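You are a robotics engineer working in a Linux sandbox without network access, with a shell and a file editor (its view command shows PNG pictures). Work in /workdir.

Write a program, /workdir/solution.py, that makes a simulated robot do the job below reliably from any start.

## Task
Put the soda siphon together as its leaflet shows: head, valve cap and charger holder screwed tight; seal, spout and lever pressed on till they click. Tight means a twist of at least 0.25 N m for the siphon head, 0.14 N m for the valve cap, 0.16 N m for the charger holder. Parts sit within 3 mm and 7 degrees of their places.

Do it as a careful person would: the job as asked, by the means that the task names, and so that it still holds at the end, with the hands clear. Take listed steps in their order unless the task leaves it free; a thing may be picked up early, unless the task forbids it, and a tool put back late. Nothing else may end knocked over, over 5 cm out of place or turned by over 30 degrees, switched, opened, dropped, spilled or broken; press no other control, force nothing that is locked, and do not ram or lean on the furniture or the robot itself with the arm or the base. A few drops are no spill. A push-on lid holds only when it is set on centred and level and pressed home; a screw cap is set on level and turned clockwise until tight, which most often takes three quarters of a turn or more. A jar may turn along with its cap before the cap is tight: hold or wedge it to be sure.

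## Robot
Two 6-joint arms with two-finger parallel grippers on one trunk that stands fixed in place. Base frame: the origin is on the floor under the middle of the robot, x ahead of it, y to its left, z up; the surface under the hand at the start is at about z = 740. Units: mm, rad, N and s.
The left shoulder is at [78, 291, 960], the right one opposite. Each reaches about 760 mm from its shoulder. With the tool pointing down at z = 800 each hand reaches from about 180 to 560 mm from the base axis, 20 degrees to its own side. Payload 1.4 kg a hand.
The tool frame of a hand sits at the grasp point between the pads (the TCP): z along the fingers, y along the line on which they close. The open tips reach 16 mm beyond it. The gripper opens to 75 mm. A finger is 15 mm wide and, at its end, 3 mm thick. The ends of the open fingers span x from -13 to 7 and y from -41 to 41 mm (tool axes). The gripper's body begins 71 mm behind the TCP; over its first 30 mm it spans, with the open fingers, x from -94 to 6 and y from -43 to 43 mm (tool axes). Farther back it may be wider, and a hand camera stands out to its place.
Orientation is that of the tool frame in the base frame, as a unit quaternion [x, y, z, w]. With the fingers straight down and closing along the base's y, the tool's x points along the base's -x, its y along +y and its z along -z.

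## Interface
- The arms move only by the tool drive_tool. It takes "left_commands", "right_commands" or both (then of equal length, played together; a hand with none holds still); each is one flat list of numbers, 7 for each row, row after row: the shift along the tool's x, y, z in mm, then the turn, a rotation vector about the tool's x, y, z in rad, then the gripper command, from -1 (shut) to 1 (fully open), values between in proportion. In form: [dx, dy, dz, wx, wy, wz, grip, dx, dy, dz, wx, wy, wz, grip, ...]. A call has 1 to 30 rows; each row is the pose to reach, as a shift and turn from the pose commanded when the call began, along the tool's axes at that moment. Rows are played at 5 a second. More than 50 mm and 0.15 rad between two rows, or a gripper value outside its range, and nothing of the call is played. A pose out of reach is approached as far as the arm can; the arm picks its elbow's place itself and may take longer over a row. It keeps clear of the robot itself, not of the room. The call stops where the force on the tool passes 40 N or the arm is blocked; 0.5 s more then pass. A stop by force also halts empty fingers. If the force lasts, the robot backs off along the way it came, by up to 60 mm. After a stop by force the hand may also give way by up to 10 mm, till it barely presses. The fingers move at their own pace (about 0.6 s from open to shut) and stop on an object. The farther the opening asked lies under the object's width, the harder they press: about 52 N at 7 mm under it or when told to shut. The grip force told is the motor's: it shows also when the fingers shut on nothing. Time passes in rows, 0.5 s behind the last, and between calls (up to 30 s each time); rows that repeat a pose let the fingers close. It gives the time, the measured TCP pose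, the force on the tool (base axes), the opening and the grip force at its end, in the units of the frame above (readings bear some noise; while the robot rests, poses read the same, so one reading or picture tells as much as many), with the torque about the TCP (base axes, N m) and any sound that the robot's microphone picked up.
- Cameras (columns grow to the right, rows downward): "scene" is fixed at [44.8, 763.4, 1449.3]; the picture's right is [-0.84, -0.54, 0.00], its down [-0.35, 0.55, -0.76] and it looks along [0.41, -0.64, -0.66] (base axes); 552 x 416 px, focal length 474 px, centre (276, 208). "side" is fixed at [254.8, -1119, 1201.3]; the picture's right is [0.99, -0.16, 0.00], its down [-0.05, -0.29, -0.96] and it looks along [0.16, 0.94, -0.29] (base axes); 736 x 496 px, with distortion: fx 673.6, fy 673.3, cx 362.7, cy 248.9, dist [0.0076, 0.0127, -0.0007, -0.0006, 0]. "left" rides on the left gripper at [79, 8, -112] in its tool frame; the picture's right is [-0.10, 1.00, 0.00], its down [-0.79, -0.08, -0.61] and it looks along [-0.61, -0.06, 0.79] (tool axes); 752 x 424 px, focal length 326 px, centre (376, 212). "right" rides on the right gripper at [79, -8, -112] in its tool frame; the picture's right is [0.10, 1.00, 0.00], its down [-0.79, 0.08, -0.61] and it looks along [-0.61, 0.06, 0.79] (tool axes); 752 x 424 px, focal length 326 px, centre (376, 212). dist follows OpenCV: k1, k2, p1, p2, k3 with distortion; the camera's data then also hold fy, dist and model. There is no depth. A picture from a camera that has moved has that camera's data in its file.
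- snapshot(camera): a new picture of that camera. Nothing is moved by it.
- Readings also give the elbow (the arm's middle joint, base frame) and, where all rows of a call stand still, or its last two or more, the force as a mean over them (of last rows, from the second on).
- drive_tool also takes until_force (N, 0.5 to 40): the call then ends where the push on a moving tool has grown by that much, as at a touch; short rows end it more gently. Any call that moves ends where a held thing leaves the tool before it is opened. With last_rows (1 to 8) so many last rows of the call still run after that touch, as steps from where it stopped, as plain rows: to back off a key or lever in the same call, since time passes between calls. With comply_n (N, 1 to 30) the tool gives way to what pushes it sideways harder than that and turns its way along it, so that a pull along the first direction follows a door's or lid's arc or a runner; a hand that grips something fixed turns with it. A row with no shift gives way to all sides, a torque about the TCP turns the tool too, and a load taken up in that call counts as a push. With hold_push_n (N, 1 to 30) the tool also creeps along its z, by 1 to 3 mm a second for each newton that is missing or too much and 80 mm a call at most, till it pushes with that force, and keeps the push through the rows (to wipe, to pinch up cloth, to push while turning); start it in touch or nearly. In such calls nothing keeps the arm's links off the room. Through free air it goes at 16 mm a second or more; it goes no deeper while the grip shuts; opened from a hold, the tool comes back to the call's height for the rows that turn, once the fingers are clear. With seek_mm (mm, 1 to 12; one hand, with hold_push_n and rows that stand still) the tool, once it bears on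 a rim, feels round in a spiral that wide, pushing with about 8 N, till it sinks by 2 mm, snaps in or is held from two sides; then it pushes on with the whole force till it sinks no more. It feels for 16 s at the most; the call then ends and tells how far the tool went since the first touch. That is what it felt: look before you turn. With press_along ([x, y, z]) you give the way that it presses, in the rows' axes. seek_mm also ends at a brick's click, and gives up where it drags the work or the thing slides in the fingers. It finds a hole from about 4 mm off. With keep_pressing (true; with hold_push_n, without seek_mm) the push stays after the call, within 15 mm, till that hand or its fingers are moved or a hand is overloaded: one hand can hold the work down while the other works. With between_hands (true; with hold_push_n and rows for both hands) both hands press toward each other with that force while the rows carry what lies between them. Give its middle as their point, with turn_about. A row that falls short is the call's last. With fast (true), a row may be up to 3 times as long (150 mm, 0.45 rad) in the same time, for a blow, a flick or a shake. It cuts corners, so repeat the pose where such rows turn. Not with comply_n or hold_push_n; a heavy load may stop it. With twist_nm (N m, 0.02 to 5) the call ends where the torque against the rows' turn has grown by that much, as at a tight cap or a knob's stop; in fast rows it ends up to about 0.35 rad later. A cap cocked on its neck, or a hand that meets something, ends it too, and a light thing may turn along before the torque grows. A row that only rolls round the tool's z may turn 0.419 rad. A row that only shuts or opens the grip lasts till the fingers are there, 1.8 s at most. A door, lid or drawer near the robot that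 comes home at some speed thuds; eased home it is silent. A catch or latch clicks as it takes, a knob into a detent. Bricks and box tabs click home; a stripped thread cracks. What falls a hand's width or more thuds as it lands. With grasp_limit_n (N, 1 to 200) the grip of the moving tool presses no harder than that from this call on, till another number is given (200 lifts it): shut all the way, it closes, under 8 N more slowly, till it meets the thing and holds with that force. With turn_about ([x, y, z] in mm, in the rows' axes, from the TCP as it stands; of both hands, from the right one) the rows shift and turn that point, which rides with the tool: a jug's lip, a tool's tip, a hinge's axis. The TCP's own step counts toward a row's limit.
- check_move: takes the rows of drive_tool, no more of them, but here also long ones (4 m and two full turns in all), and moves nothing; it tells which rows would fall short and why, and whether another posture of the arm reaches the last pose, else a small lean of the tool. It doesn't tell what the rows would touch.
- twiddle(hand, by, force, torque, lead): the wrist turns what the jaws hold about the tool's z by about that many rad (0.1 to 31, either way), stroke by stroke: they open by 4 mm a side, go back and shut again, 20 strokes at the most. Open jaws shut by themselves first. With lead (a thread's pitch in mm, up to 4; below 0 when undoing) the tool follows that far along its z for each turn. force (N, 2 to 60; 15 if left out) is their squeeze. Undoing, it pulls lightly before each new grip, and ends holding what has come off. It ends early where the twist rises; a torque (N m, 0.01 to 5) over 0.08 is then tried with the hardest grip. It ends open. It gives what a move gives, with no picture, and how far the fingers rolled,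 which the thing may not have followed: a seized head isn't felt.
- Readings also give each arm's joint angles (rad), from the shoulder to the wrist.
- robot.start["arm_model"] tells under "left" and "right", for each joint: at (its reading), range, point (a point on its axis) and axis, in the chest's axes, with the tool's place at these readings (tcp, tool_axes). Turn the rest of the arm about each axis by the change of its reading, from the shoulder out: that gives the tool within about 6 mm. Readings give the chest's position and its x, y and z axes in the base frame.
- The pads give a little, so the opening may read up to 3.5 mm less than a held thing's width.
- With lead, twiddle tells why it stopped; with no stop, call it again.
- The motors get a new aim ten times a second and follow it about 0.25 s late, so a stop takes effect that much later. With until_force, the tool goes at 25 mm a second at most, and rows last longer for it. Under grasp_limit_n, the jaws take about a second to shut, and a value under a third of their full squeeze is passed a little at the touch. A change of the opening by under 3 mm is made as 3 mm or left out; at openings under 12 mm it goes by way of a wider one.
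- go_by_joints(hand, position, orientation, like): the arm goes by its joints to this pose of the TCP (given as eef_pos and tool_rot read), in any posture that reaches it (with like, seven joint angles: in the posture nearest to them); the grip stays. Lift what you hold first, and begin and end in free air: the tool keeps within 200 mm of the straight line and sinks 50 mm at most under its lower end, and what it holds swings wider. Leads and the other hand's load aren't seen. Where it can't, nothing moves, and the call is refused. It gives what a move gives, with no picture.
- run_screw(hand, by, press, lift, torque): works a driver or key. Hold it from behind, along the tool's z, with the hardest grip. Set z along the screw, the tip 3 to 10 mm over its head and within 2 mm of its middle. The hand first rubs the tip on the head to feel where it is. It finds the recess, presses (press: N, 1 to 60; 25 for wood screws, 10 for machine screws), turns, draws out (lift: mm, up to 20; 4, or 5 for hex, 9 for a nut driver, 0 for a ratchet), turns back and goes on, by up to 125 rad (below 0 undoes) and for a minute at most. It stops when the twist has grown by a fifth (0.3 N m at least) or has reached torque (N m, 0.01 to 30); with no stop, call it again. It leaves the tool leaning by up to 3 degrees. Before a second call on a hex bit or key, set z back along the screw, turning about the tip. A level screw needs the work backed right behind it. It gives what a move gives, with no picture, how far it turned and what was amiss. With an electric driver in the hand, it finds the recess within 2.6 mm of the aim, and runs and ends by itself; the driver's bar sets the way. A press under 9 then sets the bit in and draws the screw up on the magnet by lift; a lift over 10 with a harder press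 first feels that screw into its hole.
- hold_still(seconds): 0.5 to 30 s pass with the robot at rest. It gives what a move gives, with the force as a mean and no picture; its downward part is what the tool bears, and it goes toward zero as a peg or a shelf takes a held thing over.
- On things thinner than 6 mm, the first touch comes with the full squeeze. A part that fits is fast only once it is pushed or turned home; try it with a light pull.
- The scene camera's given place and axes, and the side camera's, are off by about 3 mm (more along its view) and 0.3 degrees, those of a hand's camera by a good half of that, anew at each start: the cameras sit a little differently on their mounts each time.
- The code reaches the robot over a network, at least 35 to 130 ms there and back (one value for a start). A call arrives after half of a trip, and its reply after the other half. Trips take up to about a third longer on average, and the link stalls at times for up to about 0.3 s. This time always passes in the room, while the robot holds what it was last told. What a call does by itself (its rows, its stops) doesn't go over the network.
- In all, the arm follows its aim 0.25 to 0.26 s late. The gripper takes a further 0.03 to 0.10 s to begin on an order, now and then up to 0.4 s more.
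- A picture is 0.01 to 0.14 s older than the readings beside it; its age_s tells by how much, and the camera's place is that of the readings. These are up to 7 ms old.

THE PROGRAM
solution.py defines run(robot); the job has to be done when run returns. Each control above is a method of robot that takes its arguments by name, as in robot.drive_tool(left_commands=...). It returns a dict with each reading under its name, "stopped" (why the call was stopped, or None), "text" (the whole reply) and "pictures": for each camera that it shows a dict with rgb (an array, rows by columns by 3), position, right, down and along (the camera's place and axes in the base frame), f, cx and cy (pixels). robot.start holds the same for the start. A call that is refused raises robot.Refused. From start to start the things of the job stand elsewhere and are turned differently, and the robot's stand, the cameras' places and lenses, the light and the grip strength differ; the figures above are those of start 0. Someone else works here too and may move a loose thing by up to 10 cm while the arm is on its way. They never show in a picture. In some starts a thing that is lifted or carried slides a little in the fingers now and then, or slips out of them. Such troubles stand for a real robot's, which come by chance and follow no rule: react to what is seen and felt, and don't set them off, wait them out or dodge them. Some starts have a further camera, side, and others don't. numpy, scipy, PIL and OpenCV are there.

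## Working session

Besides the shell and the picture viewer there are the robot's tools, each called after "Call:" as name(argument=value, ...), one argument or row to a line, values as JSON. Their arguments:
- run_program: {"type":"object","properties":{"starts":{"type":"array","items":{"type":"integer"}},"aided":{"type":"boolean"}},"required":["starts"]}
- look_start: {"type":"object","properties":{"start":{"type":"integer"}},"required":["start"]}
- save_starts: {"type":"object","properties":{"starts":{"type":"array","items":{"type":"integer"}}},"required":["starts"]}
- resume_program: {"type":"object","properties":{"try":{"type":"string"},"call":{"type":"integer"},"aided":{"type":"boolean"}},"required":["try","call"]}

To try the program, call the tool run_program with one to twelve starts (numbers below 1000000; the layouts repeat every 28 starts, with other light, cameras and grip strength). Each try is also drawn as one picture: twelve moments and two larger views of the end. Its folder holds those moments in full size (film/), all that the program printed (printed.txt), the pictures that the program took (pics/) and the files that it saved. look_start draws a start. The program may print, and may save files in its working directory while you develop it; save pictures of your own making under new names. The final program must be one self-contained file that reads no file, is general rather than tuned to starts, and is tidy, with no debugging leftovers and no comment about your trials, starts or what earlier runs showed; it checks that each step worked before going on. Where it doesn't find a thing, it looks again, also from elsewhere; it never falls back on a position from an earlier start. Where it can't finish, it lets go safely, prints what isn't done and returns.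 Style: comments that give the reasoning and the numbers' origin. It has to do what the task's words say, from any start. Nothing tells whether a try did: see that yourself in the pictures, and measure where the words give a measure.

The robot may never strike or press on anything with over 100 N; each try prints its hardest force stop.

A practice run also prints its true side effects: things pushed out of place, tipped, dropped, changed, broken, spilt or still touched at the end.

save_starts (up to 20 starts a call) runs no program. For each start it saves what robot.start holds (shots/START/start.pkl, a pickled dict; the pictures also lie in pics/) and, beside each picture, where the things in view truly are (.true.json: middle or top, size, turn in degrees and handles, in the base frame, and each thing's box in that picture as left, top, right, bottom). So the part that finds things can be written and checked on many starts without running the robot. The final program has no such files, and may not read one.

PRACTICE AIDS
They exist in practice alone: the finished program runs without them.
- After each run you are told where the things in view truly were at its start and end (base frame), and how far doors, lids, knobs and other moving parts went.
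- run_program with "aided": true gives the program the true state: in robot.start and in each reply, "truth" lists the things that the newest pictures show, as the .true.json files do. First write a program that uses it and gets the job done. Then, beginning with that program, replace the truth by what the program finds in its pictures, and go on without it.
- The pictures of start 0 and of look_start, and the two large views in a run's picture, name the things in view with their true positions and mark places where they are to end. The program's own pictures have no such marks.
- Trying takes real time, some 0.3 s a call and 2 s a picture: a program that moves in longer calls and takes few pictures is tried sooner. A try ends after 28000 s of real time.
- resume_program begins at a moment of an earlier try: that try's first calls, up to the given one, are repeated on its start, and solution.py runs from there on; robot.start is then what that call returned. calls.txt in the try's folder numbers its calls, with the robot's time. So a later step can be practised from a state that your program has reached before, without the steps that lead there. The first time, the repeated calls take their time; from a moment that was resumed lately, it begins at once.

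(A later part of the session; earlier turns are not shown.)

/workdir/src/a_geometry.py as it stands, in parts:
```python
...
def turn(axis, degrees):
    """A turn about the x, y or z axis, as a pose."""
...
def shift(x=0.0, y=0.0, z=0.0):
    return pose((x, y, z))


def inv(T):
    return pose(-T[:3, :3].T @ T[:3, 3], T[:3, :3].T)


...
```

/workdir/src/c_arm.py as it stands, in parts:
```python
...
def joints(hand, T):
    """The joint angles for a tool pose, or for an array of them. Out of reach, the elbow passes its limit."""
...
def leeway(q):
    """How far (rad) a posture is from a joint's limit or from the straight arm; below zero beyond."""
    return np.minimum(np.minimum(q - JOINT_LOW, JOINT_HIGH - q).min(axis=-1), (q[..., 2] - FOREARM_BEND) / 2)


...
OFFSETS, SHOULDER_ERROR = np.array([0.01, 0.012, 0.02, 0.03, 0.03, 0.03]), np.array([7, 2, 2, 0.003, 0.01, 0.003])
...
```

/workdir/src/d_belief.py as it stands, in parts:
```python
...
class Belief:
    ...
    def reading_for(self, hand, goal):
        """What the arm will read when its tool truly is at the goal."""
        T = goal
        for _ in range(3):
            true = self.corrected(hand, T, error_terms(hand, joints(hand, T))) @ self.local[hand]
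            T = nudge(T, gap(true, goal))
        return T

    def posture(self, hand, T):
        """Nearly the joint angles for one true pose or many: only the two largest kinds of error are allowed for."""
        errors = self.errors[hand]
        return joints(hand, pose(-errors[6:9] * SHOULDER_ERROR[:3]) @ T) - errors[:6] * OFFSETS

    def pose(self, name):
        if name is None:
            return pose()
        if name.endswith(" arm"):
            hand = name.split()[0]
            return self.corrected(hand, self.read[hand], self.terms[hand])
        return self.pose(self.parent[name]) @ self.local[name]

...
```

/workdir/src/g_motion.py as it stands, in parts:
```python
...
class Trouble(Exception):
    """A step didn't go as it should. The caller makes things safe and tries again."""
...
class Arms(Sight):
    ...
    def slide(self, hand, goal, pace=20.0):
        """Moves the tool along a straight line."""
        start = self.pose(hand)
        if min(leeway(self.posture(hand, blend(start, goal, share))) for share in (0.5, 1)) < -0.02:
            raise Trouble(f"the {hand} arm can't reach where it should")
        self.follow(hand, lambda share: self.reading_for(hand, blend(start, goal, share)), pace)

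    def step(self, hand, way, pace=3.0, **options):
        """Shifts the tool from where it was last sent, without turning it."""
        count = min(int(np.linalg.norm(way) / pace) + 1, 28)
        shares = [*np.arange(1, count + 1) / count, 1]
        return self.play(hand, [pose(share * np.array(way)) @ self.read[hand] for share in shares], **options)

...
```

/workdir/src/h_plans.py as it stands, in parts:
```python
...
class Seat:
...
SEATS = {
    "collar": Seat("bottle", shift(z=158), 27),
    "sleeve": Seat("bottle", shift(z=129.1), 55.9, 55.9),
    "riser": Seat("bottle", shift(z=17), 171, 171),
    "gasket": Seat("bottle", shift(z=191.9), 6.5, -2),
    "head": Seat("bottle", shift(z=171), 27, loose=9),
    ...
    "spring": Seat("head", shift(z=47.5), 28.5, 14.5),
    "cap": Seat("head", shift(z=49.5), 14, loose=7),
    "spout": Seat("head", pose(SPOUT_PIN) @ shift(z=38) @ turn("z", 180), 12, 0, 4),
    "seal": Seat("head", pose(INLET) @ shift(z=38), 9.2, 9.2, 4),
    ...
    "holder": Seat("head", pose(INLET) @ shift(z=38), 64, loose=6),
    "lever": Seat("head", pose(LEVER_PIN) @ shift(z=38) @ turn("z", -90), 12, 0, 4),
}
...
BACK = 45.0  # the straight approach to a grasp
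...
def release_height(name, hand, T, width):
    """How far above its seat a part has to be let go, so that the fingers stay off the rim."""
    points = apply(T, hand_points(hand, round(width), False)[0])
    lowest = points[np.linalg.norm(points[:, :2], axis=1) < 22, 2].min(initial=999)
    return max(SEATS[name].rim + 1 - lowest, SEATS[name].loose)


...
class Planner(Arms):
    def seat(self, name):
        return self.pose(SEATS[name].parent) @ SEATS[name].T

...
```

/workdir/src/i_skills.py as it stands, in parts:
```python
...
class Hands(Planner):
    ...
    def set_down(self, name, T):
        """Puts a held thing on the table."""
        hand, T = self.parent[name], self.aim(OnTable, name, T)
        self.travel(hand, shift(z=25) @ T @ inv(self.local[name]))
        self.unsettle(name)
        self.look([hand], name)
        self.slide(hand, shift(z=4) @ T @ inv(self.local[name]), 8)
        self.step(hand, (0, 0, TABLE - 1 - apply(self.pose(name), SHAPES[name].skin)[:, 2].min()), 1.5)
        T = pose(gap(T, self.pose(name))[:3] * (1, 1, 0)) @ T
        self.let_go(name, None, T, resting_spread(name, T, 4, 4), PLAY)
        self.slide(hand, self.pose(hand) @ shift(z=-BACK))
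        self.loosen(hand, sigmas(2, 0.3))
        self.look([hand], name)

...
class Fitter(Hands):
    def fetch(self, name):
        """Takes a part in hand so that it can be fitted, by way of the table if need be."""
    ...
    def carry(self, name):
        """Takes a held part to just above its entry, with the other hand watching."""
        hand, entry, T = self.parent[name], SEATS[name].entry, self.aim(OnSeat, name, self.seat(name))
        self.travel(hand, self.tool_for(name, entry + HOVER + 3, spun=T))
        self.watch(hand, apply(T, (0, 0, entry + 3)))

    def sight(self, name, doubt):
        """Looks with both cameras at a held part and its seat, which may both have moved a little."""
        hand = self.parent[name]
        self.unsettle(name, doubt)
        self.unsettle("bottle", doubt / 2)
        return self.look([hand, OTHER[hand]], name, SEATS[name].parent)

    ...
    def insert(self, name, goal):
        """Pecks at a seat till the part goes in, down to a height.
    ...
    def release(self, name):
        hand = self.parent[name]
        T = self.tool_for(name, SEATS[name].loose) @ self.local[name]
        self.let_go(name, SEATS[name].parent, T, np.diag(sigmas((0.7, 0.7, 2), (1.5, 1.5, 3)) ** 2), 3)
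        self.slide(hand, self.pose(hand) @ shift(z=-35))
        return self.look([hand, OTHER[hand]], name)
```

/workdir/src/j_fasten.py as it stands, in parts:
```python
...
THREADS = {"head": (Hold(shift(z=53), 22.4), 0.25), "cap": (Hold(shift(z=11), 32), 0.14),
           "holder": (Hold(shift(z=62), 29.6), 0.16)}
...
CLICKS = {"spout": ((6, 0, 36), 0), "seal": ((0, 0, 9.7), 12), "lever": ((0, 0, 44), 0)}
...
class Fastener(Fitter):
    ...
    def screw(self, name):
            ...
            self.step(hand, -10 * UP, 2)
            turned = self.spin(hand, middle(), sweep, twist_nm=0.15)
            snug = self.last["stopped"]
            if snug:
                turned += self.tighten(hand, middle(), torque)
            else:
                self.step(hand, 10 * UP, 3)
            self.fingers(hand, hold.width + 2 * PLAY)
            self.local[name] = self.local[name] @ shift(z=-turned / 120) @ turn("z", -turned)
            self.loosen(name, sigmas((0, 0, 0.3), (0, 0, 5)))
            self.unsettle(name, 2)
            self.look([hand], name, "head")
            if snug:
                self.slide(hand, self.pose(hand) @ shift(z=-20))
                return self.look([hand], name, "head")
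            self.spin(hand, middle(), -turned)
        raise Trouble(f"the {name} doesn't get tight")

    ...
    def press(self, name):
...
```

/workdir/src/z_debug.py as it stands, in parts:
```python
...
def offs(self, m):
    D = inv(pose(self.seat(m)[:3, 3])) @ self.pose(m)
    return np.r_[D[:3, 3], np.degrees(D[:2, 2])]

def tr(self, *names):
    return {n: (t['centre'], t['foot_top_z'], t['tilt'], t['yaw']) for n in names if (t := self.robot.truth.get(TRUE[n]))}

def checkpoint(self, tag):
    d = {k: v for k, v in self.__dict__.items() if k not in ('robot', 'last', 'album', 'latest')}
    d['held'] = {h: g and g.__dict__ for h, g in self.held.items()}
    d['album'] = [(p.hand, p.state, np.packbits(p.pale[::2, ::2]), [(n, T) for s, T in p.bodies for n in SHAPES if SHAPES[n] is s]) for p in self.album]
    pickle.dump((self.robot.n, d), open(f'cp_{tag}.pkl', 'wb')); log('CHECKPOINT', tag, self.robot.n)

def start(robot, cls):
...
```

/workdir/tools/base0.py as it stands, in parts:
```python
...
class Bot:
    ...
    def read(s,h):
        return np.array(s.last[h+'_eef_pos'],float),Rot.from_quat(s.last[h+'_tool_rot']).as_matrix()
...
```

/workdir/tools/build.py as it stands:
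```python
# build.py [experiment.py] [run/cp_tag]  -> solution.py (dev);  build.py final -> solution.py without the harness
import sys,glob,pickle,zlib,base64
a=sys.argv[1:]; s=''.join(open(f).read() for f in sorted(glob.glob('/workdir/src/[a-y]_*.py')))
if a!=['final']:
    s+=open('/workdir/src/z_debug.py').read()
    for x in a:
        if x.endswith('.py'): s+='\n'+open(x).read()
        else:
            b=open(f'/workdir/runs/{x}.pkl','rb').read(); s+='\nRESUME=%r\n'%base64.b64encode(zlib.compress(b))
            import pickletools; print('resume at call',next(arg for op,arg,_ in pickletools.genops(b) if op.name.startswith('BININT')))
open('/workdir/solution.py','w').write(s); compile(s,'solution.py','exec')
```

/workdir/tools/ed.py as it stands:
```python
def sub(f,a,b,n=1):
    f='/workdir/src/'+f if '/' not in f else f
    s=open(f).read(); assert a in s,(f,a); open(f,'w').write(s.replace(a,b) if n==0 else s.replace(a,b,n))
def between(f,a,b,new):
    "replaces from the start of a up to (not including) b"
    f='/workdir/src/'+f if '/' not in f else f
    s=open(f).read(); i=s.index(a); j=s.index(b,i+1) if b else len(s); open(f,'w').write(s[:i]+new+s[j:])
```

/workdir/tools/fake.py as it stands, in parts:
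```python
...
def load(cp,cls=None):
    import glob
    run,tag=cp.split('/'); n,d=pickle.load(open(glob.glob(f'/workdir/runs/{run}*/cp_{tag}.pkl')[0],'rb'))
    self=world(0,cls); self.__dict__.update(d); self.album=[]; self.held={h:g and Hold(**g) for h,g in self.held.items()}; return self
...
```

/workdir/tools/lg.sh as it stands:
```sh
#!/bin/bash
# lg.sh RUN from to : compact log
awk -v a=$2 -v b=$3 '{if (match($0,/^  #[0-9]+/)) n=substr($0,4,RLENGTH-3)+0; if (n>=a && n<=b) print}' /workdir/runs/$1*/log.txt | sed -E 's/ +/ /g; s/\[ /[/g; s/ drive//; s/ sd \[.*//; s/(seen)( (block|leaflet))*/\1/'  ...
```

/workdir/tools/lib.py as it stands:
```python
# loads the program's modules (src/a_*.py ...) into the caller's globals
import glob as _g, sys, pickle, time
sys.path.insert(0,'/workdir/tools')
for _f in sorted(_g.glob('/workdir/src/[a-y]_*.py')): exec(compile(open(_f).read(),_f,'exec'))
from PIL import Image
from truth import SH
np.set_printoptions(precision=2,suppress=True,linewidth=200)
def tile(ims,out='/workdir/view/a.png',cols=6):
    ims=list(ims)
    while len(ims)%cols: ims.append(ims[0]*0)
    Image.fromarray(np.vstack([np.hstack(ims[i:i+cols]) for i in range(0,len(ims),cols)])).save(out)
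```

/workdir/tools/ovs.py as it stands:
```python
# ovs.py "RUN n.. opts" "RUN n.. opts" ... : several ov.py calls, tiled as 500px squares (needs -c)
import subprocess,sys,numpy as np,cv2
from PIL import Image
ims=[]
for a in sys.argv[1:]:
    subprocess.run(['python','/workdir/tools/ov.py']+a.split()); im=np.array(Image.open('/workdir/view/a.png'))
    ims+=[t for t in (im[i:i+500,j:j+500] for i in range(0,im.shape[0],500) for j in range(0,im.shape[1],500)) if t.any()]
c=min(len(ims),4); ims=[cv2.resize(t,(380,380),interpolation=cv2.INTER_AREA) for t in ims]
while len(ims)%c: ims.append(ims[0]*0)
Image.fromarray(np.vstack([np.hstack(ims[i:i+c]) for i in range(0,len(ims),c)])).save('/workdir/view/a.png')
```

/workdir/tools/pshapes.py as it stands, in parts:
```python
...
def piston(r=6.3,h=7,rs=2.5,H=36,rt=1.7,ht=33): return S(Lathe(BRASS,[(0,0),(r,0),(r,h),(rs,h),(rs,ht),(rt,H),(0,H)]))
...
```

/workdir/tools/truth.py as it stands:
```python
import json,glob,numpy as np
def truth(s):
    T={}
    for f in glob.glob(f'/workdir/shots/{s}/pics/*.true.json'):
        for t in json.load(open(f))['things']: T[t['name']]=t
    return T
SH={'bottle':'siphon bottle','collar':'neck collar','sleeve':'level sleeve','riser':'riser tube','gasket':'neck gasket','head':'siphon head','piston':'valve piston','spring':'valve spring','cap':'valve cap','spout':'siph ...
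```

```bash
cd /workdir; grep -nE 'PECK|CHECK|twist|click|sound' runs/029*/log.txt | cut -c1-260; tail -32 runs/029*/log.txt | cut -c1-200
```

```text
15:  #697 1152.2 drive l n21 [ 2.37  0.18 -0.53  0.57  0.05  2.01 -1.  ] {'twist_nm': 0.15} -> [382.8, 65.3, 984.4] F [1.1, 1.4, 13.9] M [-0.32, 0.09, 0.04] w 28.9 45.7 
26:  #708 1175.1 drive l n21 [ 0.78  1.85 -0.09  0.56  0.05  2.02 -1.  ] {'twist_nm': 0.15} -> [382.8, 66.4, 984.2] F [-2.7, 2.5, 11.5] M [0.11, 0.16, 0.1] w 30.4 50.2 
39:  #721 1199.9 drive l n21 [-0.23  2.79  0.23  0.57  0.06  2.01 -1.  ] {'twist_nm': 0.15} -> [384.0, 66.9, 983.4] F [-5.1, 2.4, 11.9] M [-0.15, -0.35, 0.04] w 30.8 49.7 
51:  #733 1223.0 drive l n21 [-0.06  1.89  0.12  0.56  0.06  2.02 -1.  ] {'twist_nm': 0.15} -> [383.6, 66.5, 983.6] F [0.6, 1.3, 15.3] M [-0.34, -0.18, 0.07] w 28.9 49.7 
66:  #748 1248.6 drive l n21 [-0.45  2.48  0.28  0.56  0.04  2.02 -1.  ] {'twist_nm': 0.15} -> [383.9, 67.3, 982.1] F [0.9, -0.5, 15.8] M [0.12, 0.15, 0.08] w 30.8 50.2 
80:  #762 1274.8 drive l n21 [-0.19  2.41  0.18  0.56  0.05  2.02 -1.  ] {'twist_nm': 0.15} -> [383.9, 67.1, 982.4] F [-4.9, 3.2, 13.0] M [-0.11, -0.08, 0.04] w 30.4 49.0 
94:  #776 1301.2 drive l n21 [ 0.08  1.85  0.13  0.57  0.05  2.01 -1.  ] {'twist_nm': 0.15} -> [384.0, 66.6, 980.7] F [-4.6, 4.2, 12.1] M [-0.21, -0.19, 0.06] w 28.9 50.0 
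109:  #791 1327.2 drive l n21 [-1.2   2.67  0.56  0.57  0.05  2.01 -1.  ] {'twist_nm': 0.15} -> [385.5, 68.7, 980.3] F [0.0, -1.1, 14.5] M [-0.1, -0.25, 0.05] w 30.8 49.6 
125:  #807 1355.8 drive l n21 [-1.03  2.29  0.38  0.55  0.04  2.02 -1.  ] {'twist_nm': 0.15} -> [384.1, 67.4, 979.9] F [-2.8, 0.8, 11.0] M [-0.03, 0.11, 0.24] w 30.4 50.0 
138:  #820 1376.8 drive l n21 [-0.09  1.17  0.15  0.56  0.06  2.01 -1.  ] {'twist_nm': 0.15} -> [386.4, 64.5, 982.7] F [-0.6, -0.2, 3.0] M [0.16, -0.04, -0.06] w 29.2 49.1 ['stopped in row 4 (left hand): the torque grew by the amount asked; the commanded pose 
147:CHECKPOINT spout 828
185:CHECKPOINT spout_gate 865
197:PECK spout False aim [0. 0.] from [-0.32 -0.06 14.26  0.21  0.3 ] to [ 0.55  0.73 10.77 -1.03 -0.43]
206:PECK spout True aim [-0.18  0.17] from [-0.36  0.09 13.07  0.93  0.51] to [-0.13 -0.19  5.34  1.27  0.6 ]
209:CHECKPOINT spout_in 886
  #872 1472.2 drive r n13 [ 2.73  0.85 -1.43  0.02 -0.08 -0.02 -1.  ]  -> [415.6, 56.9, 979.5] F [-1.8, -1.3, 1.6] M [-0.05, 0.04, -0.01] w 15.1 28.7 
  #873 1473.2 drive r n2 [ 0.48 -0.81  0.01  0.    0.    0.   -1.  ]  -> [416.6, 57.0, 979.0] F [-3.2, 0.1, 1.4] M [-0.07, 0.06, -0.01] w 15.1 29.3 
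  #874 1474.3 drive r n3 [ 2.48 -0.08 -0.36  0.    0.    0.   -1.  ]  -> [416.7, 56.8, 976.8] F [0.4, -0.4, 2.2] M [0.01, -0.01, 0.0] w 15.1 29.1 
  #875 1475.5 drive r n3 [ 2.49 -0.01 -0.28  0.    0.    0.   -1.  ]  -> [417.7, 56.9, 975.8] F [-4.3, -2.4, 2.7] M [-0.01, 0.06, 0.05] w 15.1 29.1 
  #876 1476.7 drive r n3 [ 2.47  0.42 -0.34  0.    0.    0.   -1.  ]  -> [417.2, 57.7, 975.3] F [-2.0, -0.5, 4.4] M [-0.07, 0.04, -0.02] w 15.1 28.6 
PECK spout False aim [0. 0.] from [-0.32 -0.06 14.26  0.21  0.3 ] to [ 0.55  0.73 10.77 -1.03 -0.43]
  #877 1478.3 drive r n5 [-3.73  0.36  0.08  0.01  0.01  0.02 -1.  ]  -> [416.2, 57.3, 975.0] F [3.8, 1.4, -2.8] M [-0.01, -0.09, 0.07] w 15.1 29.0 
  #878 1479.2 drive r n2 [-2.76 -0.57  0.46  0.    0.    0.   -1.  ]  -> [416.7, 56.4, 977.4] F [2.2, 1.5, -2.4] M [0.0, -0.09, -0.01] w 15.1 28.9 
  #879 1480.2 drive r n2 [-0.31 -0.05  0.54  0.    0.    0.   -1.  ]  -> [416.7, 56.4, 977.4] F [1.3, 0.9, -2.6] M [0.02, -0.07, 0.0] w 15.1 29.3 
  #880 1481.2 drive r n2 [-0.31 -0.05  0.54  0.    0.    0.   -1.  ]  -> [416.6, 57.3, 978.0] F [0.0, -0.3, -1.7] M [0.02, -0.05, 0.02] w 15.1 28.6 
  #881 1482.3 drive r n3 [ 2.48 -0.06 -0.34  0.    0.    0.   -1.  ]  -> [416.6, 57.6, 976.3] F [-2.1, -0.8, 1.8] M [-0.01, -0.03, 0.04] w 15.1 28.7 
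  #882 1483.5 drive r n3 [ 2.46 -0.09 -0.45  0.    0.    0.   -1.  ]  -> [416.6, 57.5, 974.4] F [0.9, -0.1, 0.1] M [-0.02, 0.01, 0.04] w 15.1 29.4 
  #883 1484.7 drive r n3 [ 2.47 -0.09 -0.41  0.    0.    0.   -1.  ]  -> [417.1, 57.1, 971.0] F [-0.2, -0.6, 1.9] M [-0.01, -0.01, -0.02] w 15.1 28.7 
  #884 1485.8 drive r n3 [ 1.5   0.1  -0.08  0.    0.    0.   -1.  ]  -> [416.9, 57.1, 970.2] F [0.3, 0.1, 1.4] M [0.01, 0.03, 0.0] w 15.1 29.1 
PECK spout True aim [-0.18  0.17] from [-0.36  0.09 13.07  0.93  0.51] to [-0.13 -0.19  5.34  1.27  0.6 ]
  #885 look r seen HEAD SPOUT  | spout rel [-0.52  0.81  6.01  1.33  1.14] sd [0.16 0.43 0.42 0.44 0.33 0.35]
  #886 look l seen blo cap SPOUT  | spout rel [-0.48 -0.3   4.88  0.84  0.76] sd [0.13 0.19 0.19 0.26 0.21 0.2 ]
CHECKPOINT spout_in 886
  #887 1489.5 drive r n3 [ 0.    0.    0.    0.    0.    0.   -0.43]  -> [416.6, 57.1, 969.3] F [-0.7, -0.4, 1.8] M [0.0, 0.05, -0.01] w 21.1 0.0 
Traceback (most recent call last):
  File "solution.py", line 1980, in run
    try: f(robot)
         ~^^^^^^^
  File "solution.py", line 1999, in run
    s=self.release(name); print(name,'pecks',n,'low',round(low,1),o.round(1),'end',s.get(name),offs(self,name).round(1),tr(self,name))
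  File "solution.py", line 1781, in release
    self.slide(hand, self.pose(hand) @ shift(z=-35))
    ~~~~~~~~~~^^^^^^^^^^^^^^^^^^^^^^^^^^^^^^^^^^^^^^
  File "solution.py", line 1175, in slide
    raise Trouble(f"the {hand} arm can't reach where it should")
<run_path>.Trouble: the right arm can't reach where it should
```

```bash
cd /workdir; export OPENBLAS_NUM_THREADS=1; rm -f view/a.png; python tools/ovs.py "029 -1 -2 -c spout:130" "029 -1 -2 -c spout:130 -r"
```

```text
(no output)
```

View /workdir/view/a.png

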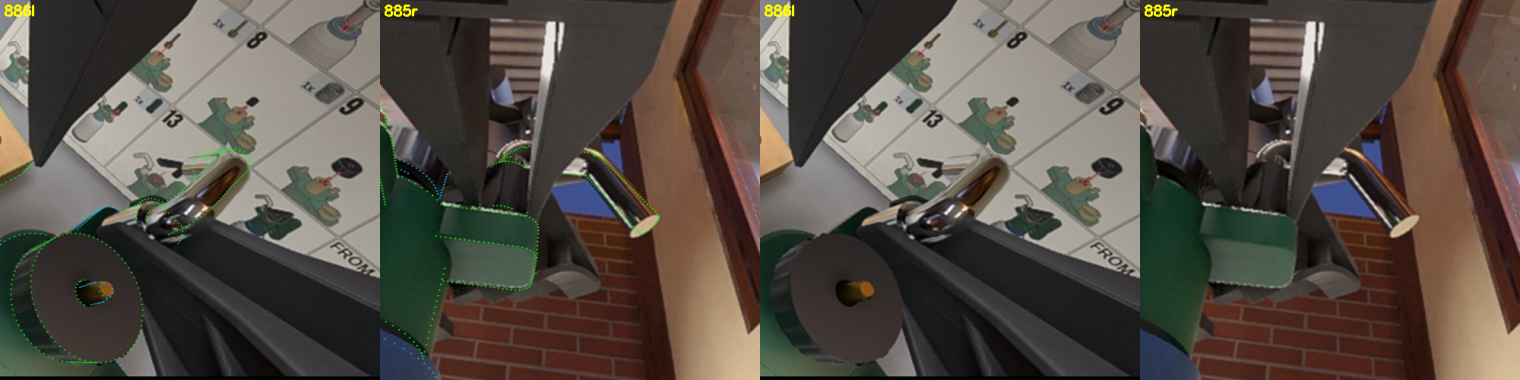

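```bash
cd /workdir; export OPENBLAS_NUM_THREADS=1
python - <<'EOF'
exec(open('/workdir/tools/fake.py').read())
w=load('029/spout_in'); T=w.pose('right'); print(T.round(2), w.q['right'])
for d in (0,15,35): q=w.posture('right',T@shift(z=-d)); print(d,q,leeway(q), joints('right',w.reading_for('right',T@shift(z=-d))))
print(w.errors['right'][:12]*np.r_[OFFSETS,SHOULDER_ERROR])
EOF
```

```text
[[  0.01  -1.     0.06 416.86]
 [  0.14   0.06   0.99  52.14]
 [ -0.99  -0.     0.14 966.87]
 [  0.     0.     0.     1.  ]] [ 0.48  0.65  2.1  -1.48  0.53  0.26]
0 [ 0.49  0.64  2.12 -1.48  0.55  0.26] 0.05608710912982384 [ 0.49  0.64  2.11 -1.47  0.53  0.26]
15 [ 0.46  0.64  2.16 -1.52  0.52  0.27] 0.012567356293294862 [ 0.45  0.64  2.14 -1.52  0.5   0.27]
35 [ 0.41  0.63  2.2  -1.59  0.48  0.3 ] -0.04929670566642863 [ 0.41  0.64  2.18 -1.58  0.46  0.3 ]
[-0.01  0.   -0.    0.02 -0.   -0.03 -5.43 -0.31  1.52  0.   -0.01 -0.  ]
```

```bash
cd /workdir; export OPENBLAS_NUM_THREADS=1; python - <<'EOF'
exec(open('/workdir/tools/ed.py').read())
sub('h_plans.py','Seat("head", shift(z=49.5), 14, loose=7)','Seat("head", shift(z=52), 12, loose=5)')
sub('h_plans.py','turn("z", 180), 12, 0, 4)','turn("z", 180), 12, 0, 3)')
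sub('h_plans.py','turn("z", -90), 12, 0, 4)','turn("z", -90), 12, 0, 3)')
sub('g_motion.py','''    def step(self''','''    def withdraw(self, hand, far):
        """Draws the tool straight back, as much of the way as the arm can."""
        goals = self.pose(hand) @ np.array([shift(z=-back) for back in np.linspace(0, far, 8)])
        self.slide(hand, goals[np.cumprod(leeway(self.posture(hand, goals[1:])) > -0.015).sum()])

    def step(self''')
sub('i_skills.py','self.slide(hand, self.pose(hand) @ shift(z=-BACK))','self.withdraw(hand, BACK)')
sub('i_skills.py','self.slide(hand, self.pose(hand) @ shift(z=-35))','self.withdraw(hand, 35)')
sub('j_fasten.py','self.slide(hand, self.pose(hand) @ shift(z=-20))','self.withdraw(hand, 25)')
sub('j_fasten.py','shift(z=-turned / 120)','shift(z=-SEATS[name].loose * turned / 1080)')
sub('g_motion.py','< -0.02:\n            raise Trouble(f"the {hand} arm can\'t reach where it should")\n        self.follow','< -0.03:\n            raise Trouble(f"the {hand} arm can\'t reach where it should")\n        self.follow')
EOF
cat > tools/e2.py <<'EOF'
@brief
def run(robot):
    self=start(robot,Fastener)
    self.release('spout'); print('spout',offs(self,'spout').round(1),tr(self,'spout')); print('click',self.press('spout'),offs(self,'spout').round(1),tr(self,'spout'))
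    for name in ('seal','charger','holder','lever'):
        checkpoint(self,name)
        h=self.fetch(name); self.carry(name); checkpoint(self,name+'_gate')
        low=release_height(name,h,inv(self.local[name]),self.held[h].width)
        n=self.insert(name,low+1); s=self.sight(name,1); o=offs(self,name); checkpoint(self,name+'_in')
        s=self.release(name); print(name,'pecks',n,'low',round(low,1),o.round(1),'end',s.get(name),offs(self,name).round(1),tr(self,name))
        if name in CLICKS: print('click',self.press(name),offs(self,name).round(1),tr(self,name))
        if name in THREADS: self.screw(name); print('screwed',offs(self,name).round(1),tr(self,name))
EOF
python tools/build.py tools/e2.py 029_start2805/cp_spout_in
```

```text
resume at call 886
```

Call:
resume_program(
  try="029_start2805",
  call=886,
  aided=true,
)

```text
start 2805: the program ran to its end; ended at 1583 s after 53 calls; force stops 0; side effects: sf seal is still touched; picture: runs/030_start2805/film.png
truly, at the start (base frame, mm): siphon bottle middle [497.0, 18.0, 832.0], turned -52.0 degrees; neck collar middle [287.0, -110.0, 744.0], turned -72.0 degrees; level sleeve middle [522.0, 326.0, 769.0], turned 156.0 degrees; riser tube middle [277.0, 89.0, 750.0], turned 174.0 degrees; neck gasket middle [445.0, 253.0, 743.0], turned 34.0 degrees; valve piston middle [598.0, -449.0, 758.0], turned -7.0 degrees; valve spring middle [519.0, -445.0, 746.0], turned -22.0 degrees; gas charger middle [331.0, 226.0, 772.0], turned 172.0 degrees; siphon head middle [621.0, -276.0, 771.0], turned 83.0 degrees; valve cap middle [361.0, -357.0, 747.0], turned -2.0 degrees; inlet seal middle [352.0, -35.0, 745.0], turned -65.0 degrees; charger holder middle [438.0, -355.0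, 756.0], turned 125.0 degrees; siphon spout middle [371.0, -265.0, 747.0], turned -71.0 degrees; siphon lever middle [288.0, -244.0, 749.0], turned 108.0 degrees; draining block middle [522.0, 221.0, 759.0], turned -96.0 degrees; walnut fudge bar middle [426.0, 560.0, 748.0], turned 4.0 degrees
truly, at the end (base frame, mm): siphon bottle middle [387.0, 67.0, 832.0], turned -98.0 degrees; neck collar middle [387.0, 66.0, 902.0], turned 33.0 degrees; valve piston middle [387.0, 66.0, 969.0], turned 98.0 degrees; gas charger middle [331.0, 226.0, 772.0], turned 172.0 degrees; siphon head middle [377.0, 58.0, 942.0], turned 177.0 degrees; valve cap middle [387.0, 67.0, 971.0], turned 74.0 degrees; inlet seal middle [352.0, -34.0, 768.0], turned -61.0 degrees; charger holder middle [438.0, -355.0, 756.0], turned 125.0 degrees; siphon spout middle [448.0, 65.0, 969.0], turned -180.0 degrees; siphon lever middle [288.0, -244.0, 749.0], turned 108.0 degrees; draining block middle [522.0, 221.0, 759.0], turned -96.0 degrees; walnut fudge bar middle [426.0, 560.0, 748.0], turned 4.0 degrees; leaflet middle [715.0, 62.0, 873.0], turned -80.0 degrees; brown mailer right inner wall middle [384.0, 689.0, 741.0], turned to 0.0 degrees (shut 90.0, open 0.0); brown mailer right wall top middle [384.0, 722.0, 741.0], turned to 0.0 degrees (shut 90.0, open 0.0); brown mailer right front ear middle [298.0, 765.0, 741.0], turned to -0.0 degrees (shut 90.0, open 0.0)
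truly, parts that move: brown mailer right inner wall turns from 90 (shut) to 0 (open) degrees: 0 at the start, 0 to 0 on the way, 0 at the end; brown mailer right front ear turns from 90 (shut) to 0 (open) degrees: -0 at the start, -0 to -0 on the way, -0 at the end; brown mailer right outer wall turns from 90 (shut) to 0 (open) degrees: -0 at the start, -0 to -0 on the way, -0 at the end; brown mailer right wall top turns from 90 (shut) to 0 (open) degrees: 0 at the start, 0 to 0 on the way, 0 at the end
spout [ 0.1  0.1  3.1  0.8 -0.2] {'spout': ([447.0, 64.0, 969.0], [947.0, 991.0], 6, 177.0)}
click False [ 0.2 -0.  -1.4  1.5  0.4] {'spout': ([448.0, 65.0, 969.0], [947.0, 991.0], 6, -180.0)}
EXC Trouble("the seal can't be placed as it is held") ['run:1985', 'run:2001', 'carry:1734', 'aim:1653']
```

```bash
cd /workdir; export OPENBLAS_NUM_THREADS=1; tools/lg.sh 030 887 930 210; rm -f view/a.png; python tools/ovs.py "030 889 890 -c spout:110" "030 895 896 -c spout:110" "030 926 927 -c spout:110" "030 926 927 -c spout:110 -r"
```

```text
 #887 1489.2 r n3 [0. 0. 0. 0. 0. 0. -0.43] -> [416.7, 57.2, 969.2] F [-1.5, -0.1, 2.6] M [-0.07, 0.09, 0.01] w 21.1 0.0 
 #888 1490.3 r n3 [0.38 0.29 -20.12 0. 0. -0. -0.43] -> [417.4, 39.0, 965.5] F [2.9, 0.7, -1.6] M [-0.01, 0.05, -0.04] w 21.1 0.2 
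 #889 look r seen hea SPOUT 
 #890 look l seen blo cap SPOUT 
 #891 1494.0 r n5 [-47.18 -0.76 -62.78 0.01 0.03 0.1 -0.43] -> [416.1, -31.5, 1002.4] F [3.2, 0.5, -2.2] M [-0.02, -0.01, -0.01] w 21.1 0.0 
 #892 1498.2 r n18 [-39.09 -131.5 -231.49 1.16 0.17 0.57 -0.43] -> [540.9, -268.2, 1002.4] F [-0.9, 1.3, -2.4] M [0.03, -0.12, 0.03] w 21.1 0.0 
 #893 1502.1 r n17 [64.76 -75.08 -264.41 0.83 0.54 0.32 -0.43] -> [311.0, -430.3, 1034.3] F [3.6, -0.2, 1.1] M [0.03, -0.04, -0.04] w 21.1 0.1 
 #894 1503.7 l n4 [7.52 -9.26 -58.8 0. 0. 0. -1. ] -> [387.9, 128.2, 1018.5] F [-3.1, 2.0, -2.6] M [-0.01, -0.06, 0.03] w 0.0 38.4 
 #895 1507.2 l n14 [22.33 -24.27 4.34 0.06 -0.08 1.03 -1. ] -> [398.8, 97.2, 1021.6] F [-5.4, 3.8, -2.6] M [-0.04, -0.02, 0.01] w 0.0 38.8 
 #896 1510.3 l n13 [-24.5 -28.97 7.69 -0. -0.09 0.81 -1. ] -> [424.1, 70.1, 1024.2] F [-0.1, 0.5, 0.9] M [-0.03, 0.04, 0.01] w 0.0 38.2 
 #897 1515.7 r n22 [126.44 426.46 28.76 -0.44 0.35 0.02 1. ] -> [430.6, -5.8, 975.1] F [-5.0, -2.6, -1.5] M [-0.04, -0.06, 0.04] w 75.0 0.1 
 #898 look l seen HEAD hol cap lev | MISSED SPOUT
 #899 look r seen HEAD | MISSED SPOUT
 #900 1519.3 l n6 [3.16 -0.34 11.2 -0. -0. -0. -1. ] -> [425.5, 69.0, 1010.9] F [4.3, -2.8, 1.2] M [0.04, 0.06, -0.02] w 0.0 38.3 
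 #901 look l seen HEAD hol cap lev | MISSED SPOUT
 #902 look r seen HEAD | MISSED SPOUT
 #903 1522.8 l n3 [2.14 -0.3 2.69 -0. -0. -0.01 -1. ] -> [424.5, 69.7, 1007.0] F [4.8, -1.9, 2.2] M [0.01, 0.05, -0.04] w 0.0 38.7 
 #904 1524.1 l n4 [0.67 -0.03 1.88 0. 0. 0. -1. ] -> [424.3, 69.1, 1006.0] F [4.4, -2.1, 2.1] M [0.04, 0.03, -0.02] w 0.0 38.7 
 #905 1525.5 l n4 [0.83 0.37 1.83 0. 0. 0. -1. ] -> [424.0, 70.1, 1003.6] F [0.5, -0.2, -0.4] M [-0.01, 0.03, -0.06] w 0.0 38.9 
 #906 1526.8 l n4 [0.23 -0.01 2.04 0. 0. 0. -1. ] -> [424.6, 69.6, 1002.1] F [2.3, -1.0, 1.9] M [0.0, 0.0, -0.01] w 0.0 38.6 
 #907 1528.2 l n4 [0.78 -0.02 1.85 0. 0. 0. -1. ] -> [425.4, 69.4, 1001.5] F [4.0, -3.1, 5.6] M [0.02, 0.07, -0.01] w 0.0 38.5 
 #908 1529.6 l n4 [1.3 -0.28 1.65 0. 0. 0. -1. ] -> [425.3, 69.4, 1001.1] F [4.1, -2.4, 7.1] M [0.0, 0.05, -0.03] w 0.0 38.8 
 #909 1531.0 l n4 [1.28 -0.24 1.65 0. 0. 0. -1. ] -> [425.3, 69.4, 1000.3] F [2.7, -2.1, 8.0] M [0.02, 0.06, -0.02] w 0.0 38.8 
 #910 1532.3 l n4 [1.36 -0.24 1.62 0. 0. 0. -1. ] -> [425.0, 69.0, 1000.1] F [3.5, -1.1, 9.4] M [-0.08, 0.05, -0.04] w 0.0 38.8 
 #911 1533.7 l n4 [1.4 0.1 1.61 0. 0. 0. -1. ] -> [425.2, 69.4, 999.5] F [0.2, 0.1, 12.3] M [-0.07, 0.05, -0.04] w 0.0 38.5 
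 #912 1535.1 l n4 [1.41 -0.23 1.59 0. 0. 0. -1. ] -> [425.9, 68.7, 999.1] F [0.9, -0.3, 12.1] M [-0.02, 0.0, -0.01] w 0.0 38.6 
 #913 1536.4 l n4 [2.11 -0.19 1.31 0. 0. 0. -1. ] -> [427.2, 68.5, 998.4] F [1.3, -0.3, 14.1] M [-0.13, 0.05, -0.08] w 0.0 38.8 
 #914 1538.0 l n5 [2.95 -0.7 0.92 0. 0. 0. -1. ] -> [427.1, 68.4, 998.0] F [0.2, -0.6, 15.3] M [-0.1, 0.02, -0.02] w 0.0 38.9 
 #915 1539.5 l n5 [3.01 -0.62 0.87 0. 0. 0. -1. ] -> [428.4, 67.8, 997.4] F [0.4, 1.1, 17.4] M [-0.09, 0.0, -0.04] w 0.0 38.5 
 #916 1541.3 l n6 [4.08 -0.96 0.31 0. 0. 0. -1. ] -> [426.2, 69.1, 997.4] F [0.8, -0.6, 17.1] M [-0.07, -0.01, -0.01] w 0.0 38.7 
 #917 1542.7 l n4 [2.48 -0.59 1.05 0. 0. 0. -1. ] -> [427.3, 68.4, 997.0] F [-0.6, 0.7, 18.2] M [-0.07, -0.05, -0.01] w 0.0 38.8 
 #918 1544.2 l n5 [3.42 -0.77 0.55 0. 0. 0. -1. ] -> [426.6, 69.0, 996.4] F [0.1, 1.5, 19.2] M [-0.13, -0.07, 0.0] w 0.0 39.1 
 #919 1545.8 l n5 [2.89 -0.81 0.78 0. 0. 0. -1. ] -> [426.6, 68.7, 995.7] F [-0.4, 1.6, 20.2] M [-0.13, -0.05, -0.04] w 0.0 38.5 
 #920 1547.4 l n5 [3.11 -0.65 0.64 0. 0. 0. -1. ] -> [425.4, 69.5, 995.1] F [-0.1, 2.2, 19.6] M [-0.13, -0.07, -0.06] w 0.0 39.0 
 #921 1548.7 l n4 [2.26 -0.55 1.06 0. 0. 0. -1. ] -> [425.1, 69.3, 993.8] F [0.6, 1.3, 19.8] M [-0.16, -0.1, -0.04] w 0.0 38.5 
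 #922 1550.1 l n4 [2.26 -0.34 1.06 0. 0. 0. -1. ] -> [424.7, 69.6, 993.3] F [0.3, 1.5, 20.3] M [-0.15, -0.08, -0.03] w 0.0 38.5 
 #923 1551.5 l n4 [1.98 -0.33 1.19 0. 0. 0. -1. ] -> [426.5, 68.8, 992.7] F [-0.5, 2.1, 21.6] M [-0.13, -0.1, -0.02] w 0.0 38.1 
 #924 1555.2 l n16 [-20.17 2.17 -36.78 0. 0. 0. -1. ] -> [406.4, 81.7, 1013.4] F [-5.2, 2.6, -3.0] M [0.02, -0.06, 0.02] w 0.0 38.5 
 #925 1557.4 l n8 [-22.68 3.51 -0.51 0.01 0.01 -0. -1. ] -> [423.9, 70.0, 1021.2] F [-6.0, 2.4, -2.8] M [-0.06, -0.08, 0.02] w 0.0 38.9 
 #926 look l seen HEAD hol cap lev | MISSED SPOUT
 #927 look r seen HEAD SPOUT 
CHECKPOINT seal 927
 #928 1564.5 l n20 [313.36 191.84 -117.04 -0.39 0.12 -1.26 -1. ] -> [302.5, 435.9, 1028.6] F [1.7, 0.5, 1.3] M [0.0, 0.02, 0.0] w 0.0 38.4 
 #929 1570.1 r n22 [74.41 -100.01 -74.83 0.04 -0.19 -1.42 1. ] -> [308.9, -80.2, 1004.6] F [2.3, 2.3, 1.9] M [0.01, 0.01, -0.02] w 75.0 0.0 
 #930 1572.7 r n10 [69.52 -3.02 191.2 0.01 -0.01 -0.01 1. ] -> [335.2, -51.7, 805.5] F [0.6, 0.0, 1.4] M [0.0, 0.04, -0.01] w 75.0 0.1 
```

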